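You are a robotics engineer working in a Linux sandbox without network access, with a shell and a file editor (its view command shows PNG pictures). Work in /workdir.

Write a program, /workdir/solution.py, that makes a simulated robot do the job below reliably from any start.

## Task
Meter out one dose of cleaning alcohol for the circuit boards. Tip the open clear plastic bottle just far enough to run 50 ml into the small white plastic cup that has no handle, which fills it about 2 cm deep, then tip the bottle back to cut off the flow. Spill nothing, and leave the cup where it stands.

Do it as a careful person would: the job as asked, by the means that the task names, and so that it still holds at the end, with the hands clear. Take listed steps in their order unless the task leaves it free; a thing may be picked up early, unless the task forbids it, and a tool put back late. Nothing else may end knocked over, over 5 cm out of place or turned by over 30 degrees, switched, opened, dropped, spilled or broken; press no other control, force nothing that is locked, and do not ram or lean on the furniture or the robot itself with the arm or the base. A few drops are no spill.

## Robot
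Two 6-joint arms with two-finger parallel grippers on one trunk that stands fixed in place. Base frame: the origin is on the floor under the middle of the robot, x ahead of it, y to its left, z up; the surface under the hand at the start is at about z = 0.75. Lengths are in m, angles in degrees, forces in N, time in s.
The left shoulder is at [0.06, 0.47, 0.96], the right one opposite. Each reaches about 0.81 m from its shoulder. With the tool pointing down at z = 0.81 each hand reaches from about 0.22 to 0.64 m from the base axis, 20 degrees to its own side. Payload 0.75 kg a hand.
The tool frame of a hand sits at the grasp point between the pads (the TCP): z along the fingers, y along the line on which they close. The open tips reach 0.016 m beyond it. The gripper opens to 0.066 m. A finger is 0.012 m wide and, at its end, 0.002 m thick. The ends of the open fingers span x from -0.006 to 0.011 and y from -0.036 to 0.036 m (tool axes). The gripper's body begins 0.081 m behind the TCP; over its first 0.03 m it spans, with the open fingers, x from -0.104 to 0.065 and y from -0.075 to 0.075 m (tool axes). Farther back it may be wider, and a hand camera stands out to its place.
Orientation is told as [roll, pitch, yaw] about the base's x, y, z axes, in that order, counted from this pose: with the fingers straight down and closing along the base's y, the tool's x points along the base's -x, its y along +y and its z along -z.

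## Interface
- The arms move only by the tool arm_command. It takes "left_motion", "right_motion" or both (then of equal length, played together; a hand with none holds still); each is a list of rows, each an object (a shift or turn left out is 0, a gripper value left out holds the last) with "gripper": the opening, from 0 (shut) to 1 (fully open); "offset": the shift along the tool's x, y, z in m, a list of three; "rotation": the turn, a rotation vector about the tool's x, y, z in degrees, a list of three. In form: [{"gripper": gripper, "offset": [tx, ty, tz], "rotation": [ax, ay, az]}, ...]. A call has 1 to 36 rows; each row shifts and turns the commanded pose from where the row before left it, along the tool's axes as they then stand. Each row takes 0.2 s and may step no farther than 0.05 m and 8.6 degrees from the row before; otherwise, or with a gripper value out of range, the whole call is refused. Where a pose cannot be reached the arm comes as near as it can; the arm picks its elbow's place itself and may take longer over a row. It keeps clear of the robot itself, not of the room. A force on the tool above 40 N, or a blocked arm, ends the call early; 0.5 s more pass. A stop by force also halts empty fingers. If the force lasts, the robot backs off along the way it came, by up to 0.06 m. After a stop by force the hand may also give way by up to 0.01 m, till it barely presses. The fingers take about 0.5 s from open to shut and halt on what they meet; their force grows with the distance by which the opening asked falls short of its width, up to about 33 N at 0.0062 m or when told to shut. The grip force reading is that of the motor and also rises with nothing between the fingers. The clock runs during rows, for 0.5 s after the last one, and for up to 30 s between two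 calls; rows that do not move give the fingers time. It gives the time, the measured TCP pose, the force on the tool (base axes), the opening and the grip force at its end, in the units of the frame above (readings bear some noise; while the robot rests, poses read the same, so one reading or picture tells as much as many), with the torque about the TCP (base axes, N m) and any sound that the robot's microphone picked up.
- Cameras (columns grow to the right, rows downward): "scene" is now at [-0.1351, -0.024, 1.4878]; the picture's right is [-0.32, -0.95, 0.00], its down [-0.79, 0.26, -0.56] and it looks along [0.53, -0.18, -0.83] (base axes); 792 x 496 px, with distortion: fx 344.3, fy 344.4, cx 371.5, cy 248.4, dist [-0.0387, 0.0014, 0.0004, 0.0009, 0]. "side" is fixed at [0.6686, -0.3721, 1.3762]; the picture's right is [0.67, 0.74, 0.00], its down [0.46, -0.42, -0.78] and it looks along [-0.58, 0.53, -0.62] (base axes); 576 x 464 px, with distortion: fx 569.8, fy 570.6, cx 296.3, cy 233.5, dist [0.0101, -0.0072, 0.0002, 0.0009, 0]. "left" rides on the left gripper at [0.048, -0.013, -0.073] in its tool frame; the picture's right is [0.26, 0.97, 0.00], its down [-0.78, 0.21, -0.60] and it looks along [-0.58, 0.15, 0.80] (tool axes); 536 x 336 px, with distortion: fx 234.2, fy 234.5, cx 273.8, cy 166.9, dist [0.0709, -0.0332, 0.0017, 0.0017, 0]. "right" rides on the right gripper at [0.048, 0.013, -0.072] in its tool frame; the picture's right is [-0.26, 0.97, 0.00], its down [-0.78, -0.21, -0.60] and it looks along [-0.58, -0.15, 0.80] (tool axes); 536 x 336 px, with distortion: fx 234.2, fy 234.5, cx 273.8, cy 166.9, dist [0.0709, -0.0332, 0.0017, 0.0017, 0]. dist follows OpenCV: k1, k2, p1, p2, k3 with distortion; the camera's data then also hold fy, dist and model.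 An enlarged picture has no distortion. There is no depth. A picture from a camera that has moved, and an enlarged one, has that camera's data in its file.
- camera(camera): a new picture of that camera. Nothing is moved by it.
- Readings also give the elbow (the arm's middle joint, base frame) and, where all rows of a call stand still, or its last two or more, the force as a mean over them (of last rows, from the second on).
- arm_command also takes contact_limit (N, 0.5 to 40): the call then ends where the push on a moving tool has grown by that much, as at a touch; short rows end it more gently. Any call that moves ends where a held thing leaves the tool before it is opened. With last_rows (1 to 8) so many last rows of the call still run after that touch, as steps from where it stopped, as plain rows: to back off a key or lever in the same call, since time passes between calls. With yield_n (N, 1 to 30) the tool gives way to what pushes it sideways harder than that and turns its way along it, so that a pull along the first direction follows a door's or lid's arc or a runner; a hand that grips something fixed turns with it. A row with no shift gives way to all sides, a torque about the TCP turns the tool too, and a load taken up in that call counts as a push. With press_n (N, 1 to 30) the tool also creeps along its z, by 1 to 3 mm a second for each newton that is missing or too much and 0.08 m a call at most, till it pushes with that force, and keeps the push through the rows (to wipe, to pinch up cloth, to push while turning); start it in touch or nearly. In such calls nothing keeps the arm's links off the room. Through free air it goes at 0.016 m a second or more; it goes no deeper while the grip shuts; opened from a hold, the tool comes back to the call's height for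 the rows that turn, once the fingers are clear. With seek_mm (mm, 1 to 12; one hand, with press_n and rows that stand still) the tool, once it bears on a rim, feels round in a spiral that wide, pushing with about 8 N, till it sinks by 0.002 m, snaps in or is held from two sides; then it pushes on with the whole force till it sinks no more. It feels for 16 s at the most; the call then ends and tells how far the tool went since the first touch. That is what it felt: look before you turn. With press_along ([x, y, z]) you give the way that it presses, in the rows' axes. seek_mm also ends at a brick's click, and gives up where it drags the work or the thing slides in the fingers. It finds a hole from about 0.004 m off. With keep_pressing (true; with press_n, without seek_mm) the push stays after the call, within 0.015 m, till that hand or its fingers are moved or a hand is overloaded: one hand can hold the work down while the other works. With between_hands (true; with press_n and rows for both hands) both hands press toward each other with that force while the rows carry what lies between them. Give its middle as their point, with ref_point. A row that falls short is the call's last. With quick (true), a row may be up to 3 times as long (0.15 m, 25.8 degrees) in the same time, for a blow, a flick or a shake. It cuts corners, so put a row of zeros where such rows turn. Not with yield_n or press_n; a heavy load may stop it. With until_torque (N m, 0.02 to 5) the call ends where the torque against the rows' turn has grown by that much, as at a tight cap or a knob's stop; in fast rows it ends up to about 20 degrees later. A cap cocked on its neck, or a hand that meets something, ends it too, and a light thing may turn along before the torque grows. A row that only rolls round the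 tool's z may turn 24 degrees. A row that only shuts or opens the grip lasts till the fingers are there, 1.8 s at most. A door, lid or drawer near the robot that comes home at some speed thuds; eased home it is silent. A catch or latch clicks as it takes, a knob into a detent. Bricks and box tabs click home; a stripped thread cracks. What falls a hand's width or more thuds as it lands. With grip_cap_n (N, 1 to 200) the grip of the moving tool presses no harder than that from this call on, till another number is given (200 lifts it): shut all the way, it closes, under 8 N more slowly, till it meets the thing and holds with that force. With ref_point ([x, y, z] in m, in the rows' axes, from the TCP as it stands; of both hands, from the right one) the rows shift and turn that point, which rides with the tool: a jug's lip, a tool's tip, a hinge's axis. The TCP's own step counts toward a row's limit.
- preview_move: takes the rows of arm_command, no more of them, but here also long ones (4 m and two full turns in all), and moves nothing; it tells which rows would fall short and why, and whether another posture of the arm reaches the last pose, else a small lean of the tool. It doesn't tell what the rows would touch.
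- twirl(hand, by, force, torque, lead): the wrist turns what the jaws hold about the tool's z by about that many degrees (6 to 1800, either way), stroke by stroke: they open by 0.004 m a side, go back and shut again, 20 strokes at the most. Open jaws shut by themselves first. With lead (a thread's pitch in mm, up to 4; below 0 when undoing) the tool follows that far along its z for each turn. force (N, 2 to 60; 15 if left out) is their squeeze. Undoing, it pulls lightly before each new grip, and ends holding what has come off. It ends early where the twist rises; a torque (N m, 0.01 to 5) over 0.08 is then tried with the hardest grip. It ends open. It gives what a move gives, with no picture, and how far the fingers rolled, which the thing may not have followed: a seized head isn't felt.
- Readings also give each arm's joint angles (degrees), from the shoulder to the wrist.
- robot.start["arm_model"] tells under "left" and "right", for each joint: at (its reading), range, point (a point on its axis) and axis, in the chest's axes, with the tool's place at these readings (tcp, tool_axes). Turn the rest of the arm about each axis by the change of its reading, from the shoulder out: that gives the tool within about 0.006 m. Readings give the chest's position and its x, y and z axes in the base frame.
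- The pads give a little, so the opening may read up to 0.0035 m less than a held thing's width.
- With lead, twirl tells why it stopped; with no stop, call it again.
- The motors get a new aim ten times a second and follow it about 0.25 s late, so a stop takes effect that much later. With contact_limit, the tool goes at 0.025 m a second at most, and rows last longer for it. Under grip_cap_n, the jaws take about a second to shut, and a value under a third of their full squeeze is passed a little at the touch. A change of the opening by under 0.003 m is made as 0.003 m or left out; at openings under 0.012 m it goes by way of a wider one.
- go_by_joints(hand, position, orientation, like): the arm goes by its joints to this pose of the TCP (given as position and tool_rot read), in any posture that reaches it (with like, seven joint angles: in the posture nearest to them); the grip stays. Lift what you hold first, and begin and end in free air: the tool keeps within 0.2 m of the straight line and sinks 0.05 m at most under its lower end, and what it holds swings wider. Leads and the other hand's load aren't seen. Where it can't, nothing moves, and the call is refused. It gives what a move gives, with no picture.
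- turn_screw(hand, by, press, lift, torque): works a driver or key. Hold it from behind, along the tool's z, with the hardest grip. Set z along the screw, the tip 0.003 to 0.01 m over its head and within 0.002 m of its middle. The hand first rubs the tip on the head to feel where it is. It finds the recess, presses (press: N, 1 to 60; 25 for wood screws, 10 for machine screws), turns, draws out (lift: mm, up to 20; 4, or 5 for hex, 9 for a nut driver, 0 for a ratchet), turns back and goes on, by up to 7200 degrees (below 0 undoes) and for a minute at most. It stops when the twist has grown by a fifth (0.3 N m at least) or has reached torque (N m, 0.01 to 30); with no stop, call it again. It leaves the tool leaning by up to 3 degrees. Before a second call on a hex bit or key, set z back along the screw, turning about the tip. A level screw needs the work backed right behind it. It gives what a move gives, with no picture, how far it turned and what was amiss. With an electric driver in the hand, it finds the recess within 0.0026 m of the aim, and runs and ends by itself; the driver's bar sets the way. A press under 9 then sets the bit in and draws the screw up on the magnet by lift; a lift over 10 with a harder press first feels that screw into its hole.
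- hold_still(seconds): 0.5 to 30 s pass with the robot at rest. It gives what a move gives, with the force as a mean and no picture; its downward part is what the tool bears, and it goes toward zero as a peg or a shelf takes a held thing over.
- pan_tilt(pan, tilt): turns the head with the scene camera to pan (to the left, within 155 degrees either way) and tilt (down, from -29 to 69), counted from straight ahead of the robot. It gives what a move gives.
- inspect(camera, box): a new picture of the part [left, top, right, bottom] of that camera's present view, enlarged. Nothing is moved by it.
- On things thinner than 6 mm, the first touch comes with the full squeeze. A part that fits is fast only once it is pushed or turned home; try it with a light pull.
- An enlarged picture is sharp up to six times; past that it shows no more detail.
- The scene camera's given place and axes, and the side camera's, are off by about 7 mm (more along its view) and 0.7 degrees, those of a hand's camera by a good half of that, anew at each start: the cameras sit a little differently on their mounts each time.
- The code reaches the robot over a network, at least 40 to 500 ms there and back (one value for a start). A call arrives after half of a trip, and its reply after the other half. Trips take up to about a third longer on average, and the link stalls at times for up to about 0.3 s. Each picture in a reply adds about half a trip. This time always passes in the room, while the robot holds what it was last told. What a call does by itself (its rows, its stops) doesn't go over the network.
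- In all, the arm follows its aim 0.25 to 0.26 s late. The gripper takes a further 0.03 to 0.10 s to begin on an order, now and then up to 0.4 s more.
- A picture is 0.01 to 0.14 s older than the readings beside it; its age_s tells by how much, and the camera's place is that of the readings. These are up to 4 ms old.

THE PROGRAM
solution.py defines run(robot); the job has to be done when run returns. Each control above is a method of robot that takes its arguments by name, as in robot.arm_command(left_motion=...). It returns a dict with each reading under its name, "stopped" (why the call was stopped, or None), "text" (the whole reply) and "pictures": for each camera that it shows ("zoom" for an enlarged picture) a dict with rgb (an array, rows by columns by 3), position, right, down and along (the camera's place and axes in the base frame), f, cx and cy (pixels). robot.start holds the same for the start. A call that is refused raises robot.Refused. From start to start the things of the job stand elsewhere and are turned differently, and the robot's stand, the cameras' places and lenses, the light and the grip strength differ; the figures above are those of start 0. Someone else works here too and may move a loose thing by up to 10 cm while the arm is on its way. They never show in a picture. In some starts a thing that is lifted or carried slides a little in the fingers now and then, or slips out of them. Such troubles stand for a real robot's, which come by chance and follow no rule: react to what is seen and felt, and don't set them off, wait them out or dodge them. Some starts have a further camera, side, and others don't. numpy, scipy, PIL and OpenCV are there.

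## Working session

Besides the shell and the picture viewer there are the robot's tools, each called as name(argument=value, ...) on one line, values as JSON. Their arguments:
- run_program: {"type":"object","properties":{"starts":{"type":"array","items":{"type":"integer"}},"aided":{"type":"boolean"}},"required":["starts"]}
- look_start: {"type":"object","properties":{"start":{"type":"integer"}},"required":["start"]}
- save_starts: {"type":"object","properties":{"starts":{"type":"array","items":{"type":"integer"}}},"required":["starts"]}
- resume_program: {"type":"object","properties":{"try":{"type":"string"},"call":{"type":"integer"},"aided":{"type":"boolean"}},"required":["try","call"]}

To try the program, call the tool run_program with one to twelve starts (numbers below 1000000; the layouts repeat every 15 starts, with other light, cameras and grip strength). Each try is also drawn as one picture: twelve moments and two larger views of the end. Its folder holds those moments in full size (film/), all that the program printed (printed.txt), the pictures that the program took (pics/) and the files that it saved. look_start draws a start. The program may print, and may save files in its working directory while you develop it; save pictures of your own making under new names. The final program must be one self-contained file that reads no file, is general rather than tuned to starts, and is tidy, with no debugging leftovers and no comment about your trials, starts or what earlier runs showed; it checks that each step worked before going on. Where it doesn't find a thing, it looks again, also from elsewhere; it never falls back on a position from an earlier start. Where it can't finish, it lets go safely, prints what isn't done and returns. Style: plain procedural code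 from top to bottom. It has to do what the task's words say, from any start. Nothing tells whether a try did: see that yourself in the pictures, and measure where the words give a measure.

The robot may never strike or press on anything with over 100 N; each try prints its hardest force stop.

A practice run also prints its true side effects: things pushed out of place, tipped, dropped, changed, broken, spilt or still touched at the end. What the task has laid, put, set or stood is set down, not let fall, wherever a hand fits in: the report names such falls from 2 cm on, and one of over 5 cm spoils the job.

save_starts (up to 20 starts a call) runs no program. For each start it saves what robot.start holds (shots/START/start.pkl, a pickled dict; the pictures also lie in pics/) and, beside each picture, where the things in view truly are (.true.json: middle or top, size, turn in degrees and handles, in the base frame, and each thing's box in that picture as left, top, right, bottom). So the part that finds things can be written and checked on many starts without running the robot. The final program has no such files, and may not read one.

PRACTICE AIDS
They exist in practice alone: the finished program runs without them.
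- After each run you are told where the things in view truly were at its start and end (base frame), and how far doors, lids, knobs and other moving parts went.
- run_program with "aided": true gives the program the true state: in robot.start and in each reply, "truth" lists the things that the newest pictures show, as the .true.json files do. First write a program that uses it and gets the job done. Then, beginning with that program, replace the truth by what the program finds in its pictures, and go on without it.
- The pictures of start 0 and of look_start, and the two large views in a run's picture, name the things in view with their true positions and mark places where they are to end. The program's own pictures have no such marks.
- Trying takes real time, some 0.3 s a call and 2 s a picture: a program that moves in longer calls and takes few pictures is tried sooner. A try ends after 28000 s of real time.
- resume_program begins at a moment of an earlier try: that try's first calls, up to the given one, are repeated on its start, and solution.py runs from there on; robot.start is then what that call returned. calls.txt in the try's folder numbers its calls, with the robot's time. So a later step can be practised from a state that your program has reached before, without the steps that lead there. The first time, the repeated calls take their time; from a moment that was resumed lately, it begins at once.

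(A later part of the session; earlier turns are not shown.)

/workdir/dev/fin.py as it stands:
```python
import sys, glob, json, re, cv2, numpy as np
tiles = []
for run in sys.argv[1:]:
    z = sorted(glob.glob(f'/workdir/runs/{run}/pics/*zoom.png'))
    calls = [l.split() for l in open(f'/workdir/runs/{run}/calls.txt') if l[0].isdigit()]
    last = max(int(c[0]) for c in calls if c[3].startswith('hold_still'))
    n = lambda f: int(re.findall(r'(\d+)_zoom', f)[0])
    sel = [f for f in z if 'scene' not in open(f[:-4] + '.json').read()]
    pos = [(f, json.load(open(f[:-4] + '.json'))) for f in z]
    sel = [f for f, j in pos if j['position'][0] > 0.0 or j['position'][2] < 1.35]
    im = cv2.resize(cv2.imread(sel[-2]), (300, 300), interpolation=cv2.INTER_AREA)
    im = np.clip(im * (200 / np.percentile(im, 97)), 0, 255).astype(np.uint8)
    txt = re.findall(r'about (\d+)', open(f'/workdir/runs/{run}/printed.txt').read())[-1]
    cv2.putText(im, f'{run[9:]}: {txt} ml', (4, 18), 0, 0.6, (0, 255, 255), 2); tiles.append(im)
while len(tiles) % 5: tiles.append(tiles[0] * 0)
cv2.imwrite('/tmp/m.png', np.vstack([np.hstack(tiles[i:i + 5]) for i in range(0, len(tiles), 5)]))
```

View /tmp/m.png

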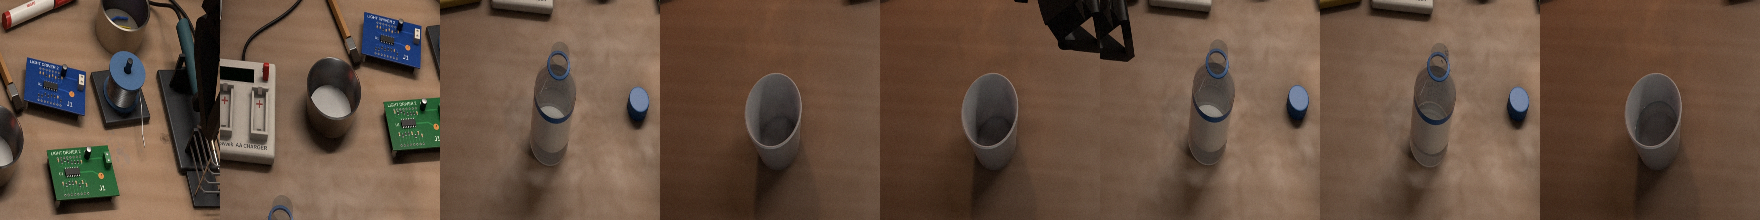

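run_program(starts=[450001,450003,450004,450011,617286,733337,908170,271828])

```text
start 450001: the program ran to its end; ended at 113 s after 156 calls; force stops 0; side effects: none; picture: runs/042_start450001/film.png
truly, at the start (base frame, m): alcohol bottle middle [0.298, -0.096, 0.819], turned 33.0 degrees; weighing cup middle [0.377, 0.072, 0.778], turned -98.0 degrees; lid middle [0.4, -0.2, 0.758], turned -90.0 degrees; test button middle [0.577, 0.061, 0.769], slid to -0.0 (shut 0.0, open 0.003); rechargeable cell middle [0.567, 0.173, 0.761], turned -106.0 degrees; cell tester middle [0.582, 0.082, 0.764], turned -81.0 degrees; rechargeable cell middle [0.574, 0.197, 0.761], turned -100.0 degrees; rechargeable cell middle [0.575, 0.226, 0.761], turned -104.0 degrees; cell tray middle [0.576, 0.211, 0.755], turned -101.0 degrees; cell charger middle [0.575, -0.035, 0.764], turned -95.0 degrees; steel dish middle [0.582, -0.17, 0.766], turned -90.0 degrees; rechargeable cell middle [0.587, 0.249, 0.761], turned -97.0 degrees; circuit board middle [0.555, -0.295, 0.762], turned -86.0 degrees; charger switch middle [0.61, -0.072, 0.774], turned to -0.0 degrees (shut 0.0, open 40.0); pliers middle [0.55, 0.375, 0.758], turned -76.0 degrees
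truly, at the end (base frame, m): alcohol bottle middle [0.301, -0.098, 0.819], turned 39.0 degrees; weighing cup middle [0.377, 0.072, 0.778], turned -98.0 degrees; lid middle [0.4, -0.2, 0.758], turned -90.0 degrees; pliers middle [0.55, 0.375, 0.758], turned -76.0 degrees; circuit board middle [0.555, -0.295, 0.762], turned -86.0 degrees; wide clear box lid middle [0.375, 0.731, 0.928], turned -89.0 degrees; keypad double zero key middle [0.544, 0.502, 0.77], slid to -0.0 (shut 0.0, open 0.003); keypad dot key middle [0.544, 0.521, 0.77], slid to -0.0 (shut 0.0, open 0.003); keypad ok key middle [0.563, 0.503, 0.77], slid to -0.0 (shut 0.0, open 0.003); keypad three key middle [0.563, 0.522, 0.77], slid to -0.0 (shut 0.0, open 0.003); keypad zero key middle [0.544, 0.55, 0.77], slid to -0.0 (shut 0.0, open 0.003); rechargeable cell middle [0.575, 0.226, 0.761], turned -104.0 degrees; rechargeable cell middle [0.587, 0.249, 0.761], turned -97.0 degrees; keypad equals key middle [0.582, 0.503, 0.77], slid to -0.0 (shut 0.0, open 0.003); keypad two key middle [0.563, 0.541, 0.77], slid to -0.0 (shut 0.0, open 0.003); brass wool pot middle [0.545, -0.56, 0.768], turned -90.0 degrees
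truly, parts that move: test button slides from 0 (shut) to 3 (open) mm: -0 at the start, -0 to -0 on the way, -0 at the end; charger switch turns from 0 (shut) to 40 (open) degrees: -0 at the start, -0 to -0 on the way, -0 at the end; keypad double zero key slides from 0 (shut) to 3 (open) mm: -0 at the start, -0 to -0 on the way, -0 at the end; keypad dot key slides from 0 (shut) to 3 (open) mm: -0 at the start, -0 to -0 on the way, -0 at the end; keypad ok key slides from 0 (shut) to 3 (open) mm: -0 at the start, -0 to -0 on the way, -0 at the end; keypad three key slides from 0 (shut) to 3 (open) mm: -0 at the start, -0 to -0 on the way, -0 at the end; keypad zero key slides from 0 (shut) to 3 (open) mm: -0 at the start, -0 to -0 on the way, -0 at the end; keypad equals key slides from 0 (shut) to 3 (open) mm: -0 at the start, -0 to -0 on the way, -0 at the end
Done: the cup holds about 48 ml, and the bottle stands in its place.

start 450003: the program ran to its end; ended at 157 s after 200 calls; force stops 0; side effects: none; picture: runs/042_start450003/film.png
truly, at the start (base frame, m): alcohol bottle middle [0.361, -0.04, 0.819], turned -159.0 degrees; weighing cup middle [0.449, 0.135, 0.778], turned 59.0 degrees; lid middle [0.4, -0.25, 0.758], turned -90.0 degrees; tester bay spring contact middle [0.542, 0.044, 0.772], slid to -0.0 (shut 0.0, open 0.002); cell charger middle [0.575, -0.085, 0.764], turned -95.0 degrees; test button middle [0.577, 0.011, 0.769], slid to -0.0 (shut 0.0, open 0.003); charger switch middle [0.61, -0.122, 0.774], turned to -0.0 degrees (shut 0.0, open 40.0); cell tester middle [0.582, 0.032, 0.764], turned -81.0 degrees; steel dish middle [0.582, -0.22, 0.766], turned -90.0 degrees; rechargeable cell middle [0.567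, 0.123, 0.761], turned -106.0 degrees; rechargeable cell middle [0.574, 0.147, 0.761], turned -100.0 degrees; circuit board middle [0.555, -0.345, 0.762], turned -86.0 degrees; cell tray middle [0.576, 0.161, 0.755], turned -101.0 degrees; rechargeable cell middle [0.575, 0.176, 0.761], turned -104.0 degrees; kitchen scale tare button middle [0.7, -0.029, 0.769], slid to -0.0 (shut 0.0, open 0.002); rechargeable cell middle [0.587, 0.199, 0.761], turned -97.0 degrees
truly, at the end (base frame, m): alcohol bottle middle [0.357, -0.044, 0.819], turned -152.0 degrees; weighing cup middle [0.449, 0.135, 0.778], turned 59.0 degrees; lid middle [0.4, -0.25, 0.758], turned -90.0 degrees; wide clear box lid middle [0.375, 0.681, 0.928], turned -89.0 degrees; pliers middle [0.55, 0.325, 0.758], turned -76.0 degrees; keypad double zero key middle [0.544, 0.452, 0.77], slid to -0.0 (shut 0.0, open 0.003); circuit board middle [0.555, -0.345, 0.762], turned -86.0 degrees; keypad dot key middle [0.544, 0.471, 0.77], slid to -0.0 (shut 0.0, open 0.003); keypad ok key middle [0.563, 0.453, 0.77], slid to -0.0 (shut 0.0, open 0.003); keypad zero key middle [0.544, 0.5, 0.77], slid to -0.0 (shut 0.0, open 0.003); keypad three key middle [0.563, 0.472, 0.77], slid to -0.0 (shut 0.0, open 0.003); keypad two key middle [0.563, 0.491, 0.77], slid to -0.0 (shut 0.0, open 0.003); wide clear box middle [0.375, 0.681, 0.85], turned -89.0 degrees; keypad equals key middle [0.582, 0.453, 0.77], slid to -0.0 (shut 0.0, open 0.003); keypad one key middle [0.562, 0.51, 0.77], slid to -0.0 (shut 0.0, open 0.003); keypad six key middle [0.582, 0.472, 0.77], slid to -0.0 (shut 0.0, open 0.003)
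truly, parts that move: tester bay spring contact slides from 0 (shut) to 2 (open) mm: -0 at the start, -0 to -0 on the way, -0 at the end; test button slides from 0 (shut) to 3 (open) mm: -0 at the start, -0 to -0 on the way, -0 at the end; charger switch turns from 0 (shut) to 40 (open) degrees: -0 at the start, -0 to -0 on the way, -0 at the end; kitchen scale tare button slides from 0 (shut) to 2 (open) mm: -0 at the start, -0 to -0 on the way, -0 at the end; keypad double zero key slides from 0 (shut) to 3 (open) mm: -0 at the start, -0 to -0 on the way, -0 at the end; keypad dot key slides from 0 (shut) to 3 (open) mm: -0 at the start, -0 to -0 on the way, -0 at the end; keypad ok key slides from 0 (shut) to 3 (open) mm: -0 at the start, -0 to -0 on the way, -0 at the end; keypad zero key slides from 0 (shut) to 3 (open) mm: -0 at the start, -0 to -0 on the way, -0 at the end
Starting over: the bottle has slid in the fingers.
Done: the cup holds about 51 ml, and the bottle stands in its place.

start 450004: the program ran to its end; ended at 122 s after 151 calls; force stops 0; side effects: none; picture: runs/042_start450004/film.png
truly, at the start (base frame, m): alcohol bottle middle [0.365, 0.036, 0.819], turned -110.0 degrees; weighing cup middle [0.437, 0.157, 0.778], turned 42.0 degrees; lid middle [0.4, -0.2, 0.758], turned -90.0 degrees; tester bay spring contact middle [0.542, 0.094, 0.772], slid to -0.0 (shut 0.0, open 0.002); cell charger middle [0.575, -0.035, 0.764], turned -95.0 degrees; test button middle [0.577, 0.061, 0.769], slid to -0.0 (shut 0.0, open 0.003); charger switch middle [0.61, -0.072, 0.774], turned to -0.0 degrees (shut 0.0, open 40.0); steel dish middle [0.582, -0.17, 0.766], turned -90.0 degrees; cell tester middle [0.582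, 0.082, 0.764], turned -81.0 degrees; rechargeable cell middle [0.567, 0.173, 0.761], turned -106.0 degrees; rechargeable cell middle [0.575, 0.226, 0.761], turned -104.0 degrees; rechargeable cell middle [0.574, 0.197, 0.761], turned -100.0 degrees; pliers middle [0.55, 0.375, 0.758], turned -76.0 degrees; rechargeable cell middle [0.587, 0.249, 0.761], turned -97.0 degrees; cell tray middle [0.576, 0.211, 0.755], turned -101.0 degrees; circuit board middle [0.555, -0.295, 0.762], turned -86.0 degrees
truly, at the end (base frame, m): alcohol bottle middle [0.367, 0.034, 0.819], turned -116.0 degrees; weighing cup middle [0.437, 0.157, 0.778], turned 42.0 degrees; lid middle [0.4, -0.2, 0.758], turned -90.0 degrees; pliers middle [0.55, 0.375, 0.758], turned -76.0 degrees; circuit board middle [0.555, -0.295, 0.762], turned -86.0 degrees; wide clear box lid middle [0.375, 0.731, 0.928], turned -89.0 degrees; keypad double zero key middle [0.544, 0.502, 0.77], slid to -0.0 (shut 0.0, open 0.003); keypad dot key middle [0.544, 0.521, 0.77], slid to -0.0 (shut 0.0, open 0.003); keypad ok key middle [0.563, 0.503, 0.77], slid to -0.0 (shut 0.0, open 0.003); keypad zero key middle [0.544, 0.55, 0.77], slid to -0.0 (shut 0.0, open 0.003); keypad three key middle [0.563, 0.522, 0.77], slid to -0.0 (shut 0.0, open 0.003); brass wool pot middle [0.545, -0.56, 0.768], turned -90.0 degrees; rechargeable cell middle [0.575, 0.226, 0.761], turned -104.0 degrees; rechargeable cell middle [0.587, 0.249, 0.761], turned -97.0 degrees; keypad equals key middle [0.582, 0.503, 0.77], slid to -0.0 (shut 0.0, open 0.003); keypad two key middle [0.563, 0.541, 0.77], slid to -0.0 (shut 0.0, open 0.003)
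truly, parts that move: tester bay spring contact slides from 0 (shut) to 2 (open) mm: -0 at the start, -0 to -0 on the way, -0 at the end; test button slides from 0 (shut) to 3 (open) mm: -0 at the start, -0 to -0 on the way, -0 at the end; charger switch turns from 0 (shut) to 40 (open) degrees: -0 at the start, -0 to -0 on the way, -0 at the end; keypad double zero key slides from 0 (shut) to 3 (open) mm: -0 at the start, -0 to -0 on the way, -0 at the end; keypad dot key slides from 0 (shut) to 3 (open) mm: -0 at the start, -0 to -0 on the way, -0 at the end; keypad ok key slides from 0 (shut) to 3 (open) mm: -0 at the start, -0 to -0 on the way, -0 at the end; keypad three key slides from 0 (shut) to 3 (open) mm: -0 at the start, -0 to -0 on the way, -0 at the end; keypad zero key slides from 0 (shut) to 3 (open) mm: -0 at the start, -0 to -0 on the way, -0 at the end
Done: the cup holds about 51 ml, and the bottle stands in its place.

start 450011: the program ran to its end; ended at 240 s after 198 calls; force stops 0; side effects: none; picture: runs/042_start450011/film.png
truly, at the start (base frame, m): alcohol bottle middle [0.451, -0.111, 0.819], turned -171.0 degrees; weighing cup middle [0.408, 0.027, 0.778], turned 112.0 degrees; lid middle [0.4, -0.25, 0.758], turned -90.0 degrees; rechargeable cell middle [0.567, 0.123, 0.761], turned -106.0 degrees; first charger bay spring contact middle [0.54, -0.056, 0.772], slid to -0.0 (shut 0.0, open 0.002); test button middle [0.577, 0.011, 0.769], slid to -0.0 (shut 0.0, open 0.003); rechargeable cell middle [0.574, 0.147, 0.761], turned -100.0 degrees; cell tester middle [0.582, 0.032, 0.764], turned -81.0 degrees; rechargeable cell middle [0.575, 0.177, 0.761], turned -104.0 degrees; cell tray middle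 [0.576, 0.162, 0.755], turned -101.0 degrees; second charger bay spring contact middle [0.535, -0.108, 0.772], slid to -0.0 (shut 0.0, open 0.002); rechargeable cell middle [0.587, 0.2, 0.761], turned -97.0 degrees; cell charger middle [0.575, -0.085, 0.764], turned -95.0 degrees; steel dish middle [0.582, -0.22, 0.766], turned -90.0 degrees; circuit board middle [0.555, -0.345, 0.762], turned -86.0 degrees; charger switch middle [0.61, -0.122, 0.774], turned to -0.0 degrees (shut 0.0, open 40.0)
truly, at the end (base frame, m): alcohol bottle middle [0.458, -0.111, 0.819], turned -162.0 degrees; weighing cup middle [0.408, 0.027, 0.778], turned 112.0 degrees; lid middle [0.4, -0.25, 0.758], turned -90.0 degrees; wide clear box lid middle [0.375, 0.681, 0.928], turned -89.0 degrees; pliers middle [0.55, 0.325, 0.758], turned -76.0 degrees; circuit board middle [0.555, -0.345, 0.762], turned -86.0 degrees; keypad double zero key middle [0.544, 0.452, 0.77], slid to -0.0 (shut 0.0, open 0.003); keypad dot key middle [0.544, 0.471, 0.77], slid to -0.0 (shut 0.0, open 0.003); keypad ok key middle [0.563, 0.453, 0.77], slid to -0.0 (shut 0.0, open 0.003); keypad zero key middle [0.543, 0.5, 0.77], slid to -0.0 (shut 0.0, open 0.003); keypad three key middle [0.563, 0.472, 0.77], slid to -0.0 (shut 0.0, open 0.003); keypad two key middle [0.563, 0.491, 0.77], slid to -0.0 (shut 0.0, open 0.003); wide clear box middle [0.374, 0.681, 0.85], turned -89.0 degrees; keypad equals key middle [0.582, 0.453, 0.77], slid to -0.0 (shut 0.0, open 0.003); keypad one key middle [0.562, 0.51, 0.77], slid to -0.0 (shut 0.0, open 0.003); keypad six key middle [0.582, 0.472, 0.77], slid to -0.0 (shut 0.0, open 0.003)
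truly, parts that move: first charger bay spring contact slides from 0 (shut) to 2 (open) mm: -0 at the start, -0 to -0 on the way, -0 at the end; test button slides from 0 (shut) to 3 (open) mm: -0 at the start, -0 to -0 on the way, -0 at the end; second charger bay spring contact slides from 0 (shut) to 2 (open) mm: -0 at the start, -0 to -0 on the way, -0 at the end; charger switch turns from 0 (shut) to 40 (open) degrees: -0 at the start, -0 to -0 on the way, -0 at the end; keypad double zero key slides from 0 (shut) to 3 (open) mm: -0 at the start, -0 to -0 on the way, -0 at the end; keypad dot key slides from 0 (shut) to 3 (open) mm: -0 at the start, -0 to -0 on the way, -0 at the end; keypad ok key slides from 0 (shut) to 3 (open) mm: -0 at the start, -0 to -0 on the way, -0 at the end; keypad zero key slides from 0 (shut) to 3 (open) mm: -0 at the start, -0 to -0 on the way, -0 at the end
Starting over: the bottle has slid in the fingers.
Done: the cup holds about 51 ml, and the bottle stands in its place.

start 617286: the program ran to its end; ended at 251 s after 235 calls; force stops 0; side effects: none; picture: runs/042_start617286/film.png
truly, at the start (base frame, m): alcohol bottle middle [0.241, -0.202, 0.819], turned 147.0 degrees; weighing cup middle [0.283, 0.118, 0.778], turned -143.0 degrees; lid middle [0.35, -0.3, 0.758], turned -90.0 degrees; second charger bay spring contact middle [0.485, -0.158, 0.772], slid to -0.0 (shut 0.0, open 0.002); first charger bay spring contact middle [0.49, -0.106, 0.772], slid to -0.0 (shut 0.0, open 0.002); steel dish middle [0.532, -0.27, 0.766], turned -90.0 degrees; cell charger middle [0.525, -0.135, 0.764], turned -95.0 degrees; charger switch middle [0.56, -0.172, 0.774], turned to -0.0 degrees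 (shut 0.0, open 40.0); circuit board middle [0.505, -0.395, 0.762], turned -86.0 degrees; test button middle [0.527, -0.039, 0.769], slid to -0.0 (shut 0.0, open 0.003); cell tester middle [0.532, -0.018, 0.764], turned -81.0 degrees; rechargeable cell middle [0.517, 0.073, 0.761], turned -106.0 degrees; rechargeable cell middle [0.524, 0.097, 0.761], turned -100.0 degrees; rechargeable cell middle [0.525, 0.126, 0.761], turned -104.0 degrees; circuit board middle [0.615, -0.375, 0.762], turned -103.0 degrees; cell tray middle [0.526, 0.111, 0.755], turned -101.0 degrees
truly, at the end (base frame, m): alcohol bottle middle [0.242, -0.203, 0.819], turned 135.0 degrees; weighing cup middle [0.283, 0.118, 0.778], turned -143.0 degrees; wide clear box lid middle [0.325, 0.631, 0.928], turned -89.0 degrees; lid middle [0.35, -0.3, 0.758], turned -90.0 degrees; keypad double zero key middle [0.494, 0.402, 0.77], slid to -0.0 (shut 0.0, open 0.003); keypad dot key middle [0.494, 0.421, 0.77], slid to -0.0 (shut 0.0, open 0.003); keypad zero key middle [0.494, 0.45, 0.77], slid to -0.0 (shut 0.0, open 0.003); circuit board middle [0.505, -0.395, 0.762], turned -86.0 degrees; keypad ok key middle [0.513, 0.403, 0.77], slid to -0.0 (shut 0.0, open 0.003); keypad three key middle [0.513, 0.422, 0.77], slid to -0.0 (shut 0.0, open 0.003); pliers middle [0.5, 0.275, 0.758], turned -76.0 degrees; wide clear box middle [0.325, 0.631, 0.85], turned -89.0 degrees; keypad two key middle [0.513, 0.441, 0.77], slid to -0.0 (shut 0.0, open 0.003); forward arrow key middle [0.493, 0.483, 0.77], slid to -0.0 (shut 0.0, open 0.003); keypad one key middle [0.512, 0.46, 0.77], slid to -0.0 (shut 0.0, open 0.003); keypad equals key middle [0.532, 0.403, 0.77], slid to -0.0 (shut 0.0, open 0.003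)
truly, parts that move: second charger bay spring contact slides from 0 (shut) to 2 (open) mm: -0 at the start, -0 to -0 on the way, -0 at the end; first charger bay spring contact slides from 0 (shut) to 2 (open) mm: -0 at the start, -0 to -0 on the way, -0 at the end; charger switch turns from 0 (shut) to 40 (open) degrees: -0 at the start, -0 to -0 on the way, -0 at the end; test button slides from 0 (shut) to 3 (open) mm: -0 at the start, -0 to -0 on the way, -0 at the end; keypad double zero key slides from 0 (shut) to 3 (open) mm: -0 at the start, -0 to -0 on the way, -0 at the end; keypad dot key slides from 0 (shut) to 3 (open) mm: -0 at the start, -0 to -0 on the way, -0 at the end; keypad zero key slides from 0 (shut) to 3 (open) mm: -0 at the start, -0 to -0 on the way, -0 at the end; keypad ok key slides from 0 (shut) to 3 (open) mm: -0 at the start, -0 to -0 on the way, -0 at the end
Done: the cup holds about 49 ml, and the bottle stands in its place.

start 733337: the program ran to its end; ended at 149 s after 154 calls; force stops 0; side effects: none; picture: runs/042_start733337/film.png
truly, at the start (base frame, m): alcohol bottle middle [0.447, -0.116, 0.819], turned 52.0 degrees; weighing cup middle [0.285, 0.119, 0.778], turned 157.0 degrees; rechargeable cell middle [0.567, 0.173, 0.761], turned -106.0 degrees; test button middle [0.577, 0.061, 0.769], slid to -0.0 (shut 0.0, open 0.003); lid middle [0.4, -0.2, 0.758], turned -90.0 degrees; cell tester middle [0.582, 0.082, 0.764], turned -81.0 degrees; rechargeable cell middle [0.574, 0.197, 0.761], turned -100.0 degrees; rechargeable cell middle [0.575, 0.226, 0.761], turned -104.0 degrees; cell tray middle [0.576, 0.211, 0.755], turned -101.0 degrees; rechargeable cell middle [0.587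, 0.249, 0.761], turned -97.0 degrees; cell charger middle [0.575, -0.035, 0.764], turned -95.0 degrees; charger switch middle [0.61, -0.072, 0.774], turned to -0.0 degrees (shut 0.0, open 40.0); pliers middle [0.55, 0.375, 0.758], turned -76.0 degrees; steel dish middle [0.582, -0.17, 0.766], turned -90.0 degrees
truly, at the end (base frame, m): alcohol bottle middle [0.447, -0.119, 0.819], turned 51.0 degrees; weighing cup middle [0.285, 0.119, 0.778], turned 157.0 degrees; lid middle [0.4, -0.2, 0.758], turned -90.0 degrees; pliers middle [0.55, 0.375, 0.758], turned -76.0 degrees; wide clear box lid middle [0.375, 0.731, 0.928], turned -89.0 degrees; circuit board middle [0.555, -0.295, 0.762], turned -86.0 degrees; keypad double zero key middle [0.544, 0.502, 0.77], slid to -0.0 (shut 0.0, open 0.003); keypad dot key middle [0.544, 0.521, 0.77], slid to -0.0 (shut 0.0, open 0.003); keypad ok key middle [0.563, 0.503, 0.77], slid to -0.0 (shut 0.0, open 0.003); keypad three key middle [0.563, 0.522, 0.77], slid to -0.0 (shut 0.0, open 0.003); keypad zero key middle [0.544, 0.55, 0.77], slid to -0.0 (shut 0.0, open 0.003); rechargeable cell middle [0.575, 0.226, 0.761], turned -104.0 degrees; rechargeable cell middle [0.587, 0.249, 0.761], turned -97.0 degrees; keypad equals key middle [0.582, 0.503, 0.77], slid to -0.0 (shut 0.0, open 0.003); brass wool pot middle [0.545, -0.56, 0.768], turned -90.0 degrees; rechargeable cell middle [0.574, 0.197, 0.761], turned -100.0 degrees
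truly, parts that move: test button slides from 0 (shut) to 3 (open) mm: -0 at the start, -0 to -0 on the way, -0 at the end; charger switch turns from 0 (shut) to 40 (open) degrees: -0 at the start, -0 to -0 on the way, -0 at the end; keypad double zero key slides from 0 (shut) to 3 (open) mm: -0 at the start, -0 to -0 on the way, -0 at the end; keypad dot key slides from 0 (shut) to 3 (open) mm: -0 at the start, -0 to -0 on the way, -0 at the end; keypad ok key slides from 0 (shut) to 3 (open) mm: -0 at the start, -0 to -0 on the way, -0 at the end; keypad three key slides from 0 (shut) to 3 (open) mm: -0 at the start, -0 to -0 on the way, -0 at the end; keypad zero key slides from 0 (shut) to 3 (open) mm: -0 at the start, -0 to -0 on the way, -0 at the end; keypad equals key slides from 0 (shut) to 3 (open) mm: -0 at the start, -0 to -0 on the way, -0 at the end
Done: the cup holds about 50 ml, and the bottle stands in its place.

start 908170: the program ran to its end; ended at 214 s after 221 calls; force stops 0; side effects: none; picture: runs/042_start908170/film.png
truly, at the start (base frame, m): alcohol bottle middle [0.47, -0.149, 0.819], turned -143.0 degrees; weighing cup middle [0.487, 0.184, 0.778], turned -46.0 degrees; lid middle [0.45, -0.25, 0.758], turned -90.0 degrees; cell charger middle [0.625, -0.085, 0.764], turned -95.0 degrees; steel dish middle [0.632, -0.22, 0.766], turned -90.0 degrees; charger switch middle [0.66, -0.122, 0.774], turned to -0.0 degrees (shut 0.0, open 40.0); test button middle [0.627, 0.011, 0.769], slid to -0.0 (shut 0.0, open 0.003); rechargeable cell middle [0.617, 0.123, 0.761], turned -106.0 degrees; rechargeable cell middle [0.624, 0.147, 0.761], turned -100.0 degrees; cell tester middle [0.632, 0.032, 0.764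], turned -81.0 degrees; rechargeable cell middle [0.625, 0.177, 0.761], turned -104.0 degrees; cell tray middle [0.626, 0.162, 0.755], turned -101.0 degrees; circuit board middle [0.605, -0.345, 0.762], turned -86.0 degrees; rechargeable cell middle [0.637, 0.2, 0.761], turned -97.0 degrees; pliers middle [0.6, 0.325, 0.758], turned -76.0 degrees
truly, at the end (base frame, m): alcohol bottle middle [0.47, -0.149, 0.819], turned -144.0 degrees; weighing cup middle [0.487, 0.184, 0.778], turned -46.0 degrees; lid middle [0.45, -0.25, 0.758], turned -90.0 degrees; wide clear box lid middle [0.425, 0.681, 0.928], turned -89.0 degrees; pliers middle [0.6, 0.325, 0.758], turned -76.0 degrees; circuit board middle [0.605, -0.345, 0.762], turned -86.0 degrees; keypad double zero key middle [0.594, 0.452, 0.77], slid to -0.0 (shut 0.0, open 0.003); wide clear box middle [0.424, 0.681, 0.85], turned -89.0 degrees; keypad dot key middle [0.594, 0.471, 0.77], slid to -0.0 (shut 0.0, open 0.003); keypad zero key middle [0.593, 0.5, 0.77], slid to -0.0 (shut 0.0, open 0.003); keypad ok key middle [0.613, 0.453, 0.77], slid to -0.0 (shut 0.0, open 0.003); keypad three key middle [0.613, 0.472, 0.77], slid to -0.0 (shut 0.0, open 0.003); keypad two key middle [0.613, 0.491, 0.77], slid to -0.0 (shut 0.0, open 0.003); forward arrow key middle [0.593, 0.533, 0.77], slid to -0.0 (shut 0.0, open 0.003)
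truly, parts that move: charger switch turns from 0 (shut) to 40 (open) degrees: -0 at the start, -0 to -0 on the way, -0 at the end; test button slides from 0 (shut) to 3 (open) mm: -0 at the start, -0 to -0 on the way, -0 at the end; keypad double zero key slides from 0 (shut) to 3 (open) mm: -0 at the start, -0 to -0 on the way, -0 at the end; keypad dot key slides from 0 (shut) to 3 (open) mm: -0 at the start, -0 to -0 on the way, -0 at the end; keypad zero key slides from 0 (shut) to 3 (open) mm: -0 at the start, -0 to -0 on the way, -0 at the end; keypad ok key slides from 0 (shut) to 3 (open) mm: -0 at the start, -0 to -0 on the way, -0 at the end; keypad three key slides from 0 (shut) to 3 (open) mm: -0 at the start, -0 to -0 on the way, -0 at the end; keypad two key slides from 0 (shut) to 3 (open) mm: -0 at the start, -0 to -0 on the way, -0 at the end
Done: the cup holds about 49 ml, and the bottle stands in its place.

start 271828: the program ran to its end; ended at 173 s after 161 calls; force stops 0; side effects: none; picture: runs/042_start271828/film.png
truly, at the start (base frame, m): alcohol bottle middle [0.477, -0.215, 0.819], turned 157.0 degrees; weighing cup middle [0.307, 0.006, 0.778], turned 90.0 degrees; first charger bay spring contact middle [0.54, -0.056, 0.772], slid to -0.0 (shut 0.0, open 0.002); test button middle [0.577, 0.011, 0.769], slid to -0.0 (shut 0.0, open 0.003); rechargeable cell middle [0.567, 0.123, 0.761], turned -106.0 degrees; lid middle [0.4, -0.25, 0.758], turned -90.0 degrees; cell tester middle [0.582, 0.032, 0.764], turned -81.0 degrees; rechargeable cell middle [0.574, 0.147, 0.761], turned -100.0 degrees; circuit board middle [0.555, -0.345, 0.762], turned -86.0 degrees; rechargeable cell middle [0.575,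 0.176, 0.761], turned -104.0 degrees; cell tray middle [0.576, 0.161, 0.755], turned -101.0 degrees; cell charger middle [0.575, -0.085, 0.764], turned -95.0 degrees; rechargeable cell middle [0.587, 0.199, 0.761], turned -97.0 degrees; charger switch middle [0.61, -0.122, 0.774], turned to -0.0 degrees (shut 0.0, open 40.0); steel dish middle [0.582, -0.22, 0.766], turned -90.0 degrees; solder reel middle [0.635, -0.425, 0.773], turned -90.0 degrees
truly, at the end (base frame, m): alcohol bottle middle [0.48, -0.216, 0.819], turned 158.0 degrees; weighing cup middle [0.307, 0.006, 0.778], turned 90.0 degrees; lid middle [0.4, -0.25, 0.758], turned -90.0 degrees; wide clear box lid middle [0.375, 0.681, 0.928], turned -89.0 degrees; pliers middle [0.55, 0.325, 0.758], turned -76.0 degrees; keypad double zero key middle [0.544, 0.452, 0.77], slid to -0.0 (shut 0.0, open 0.003); circuit board middle [0.555, -0.345, 0.762], turned -86.0 degrees; keypad dot key middle [0.544, 0.471, 0.77], slid to -0.0 (shut 0.0, open 0.003); keypad ok key middle [0.563, 0.453, 0.77], slid to -0.0 (shut 0.0, open 0.003); keypad zero key middle [0.544, 0.5, 0.77], slid to -0.0 (shut 0.0, open 0.003); keypad three key middle [0.563, 0.472, 0.77], slid to -0.0 (shut 0.0, open 0.003); wide clear box middle [0.375, 0.681, 0.85], turned -89.0 degrees; keypad two key middle [0.563, 0.491, 0.77], slid to -0.0 (shut 0.0, open 0.003); keypad equals key middle [0.582, 0.453, 0.77], slid to -0.0 (shut 0.0, open 0.003); forward arrow key middle [0.543, 0.533, 0.77], slid to -0.0 (shut 0.0, open 0.003); keypad one key middle [0.562, 0.51, 0.77], slid to -0.0 (shut 0.0, open 0.003)
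truly, parts that move: first charger bay spring contact slides from 0 (shut) to 2 (open) mm: -0 at the start, -0 to -0 on the way, -0 at the end; test button slides from 0 (shut) to 3 (open) mm: -0 at the start, -0 to -0 on the way, -0 at the end; charger switch turns from 0 (shut) to 40 (open) degrees: -0 at the start, -0 to -0 on the way, -0 at the end; keypad double zero key slides from 0 (shut) to 3 (open) mm: -0 at the start, -0 to -0 on the way, -0 at the end; keypad dot key slides from 0 (shut) to 3 (open) mm: -0 at the start, -0 to -0 on the way, -0 at the end; keypad ok key slides from 0 (shut) to 3 (open) mm: -0 at the start, -0 to -0 on the way, -0 at the end; keypad zero key slides from 0 (shut) to 3 (open) mm: -0 at the start, -0 to -0 on the way, -0 at the end; keypad three key slides from 0 (shut) to 3 (open) mm: -0 at the start, -0 to -0 on the way, -0 at the end
Done: the cup holds about 51 ml, and the bottle stands in its place.
```

```bash
cd /workdir/dev; python fin.py $(cd ../runs; ls -d 042_*); md5sum ../solution.py ../runs/042_start271828/solution.py
```

```text
ee86d1a99ebaef4219d26e7243dc9776  ../solution.py
ee86d1a99ebaef4219d26e7243dc9776  ../runs/042_start271828/solution.py
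```

View /tmp/m.png

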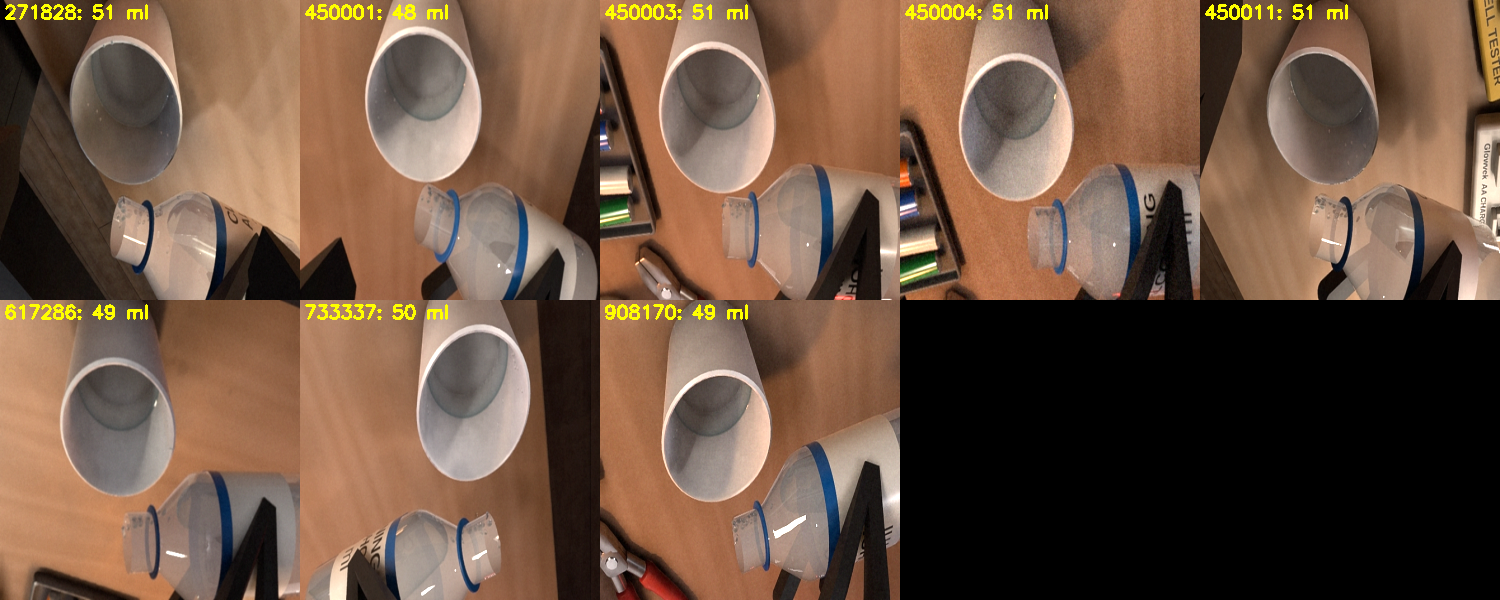

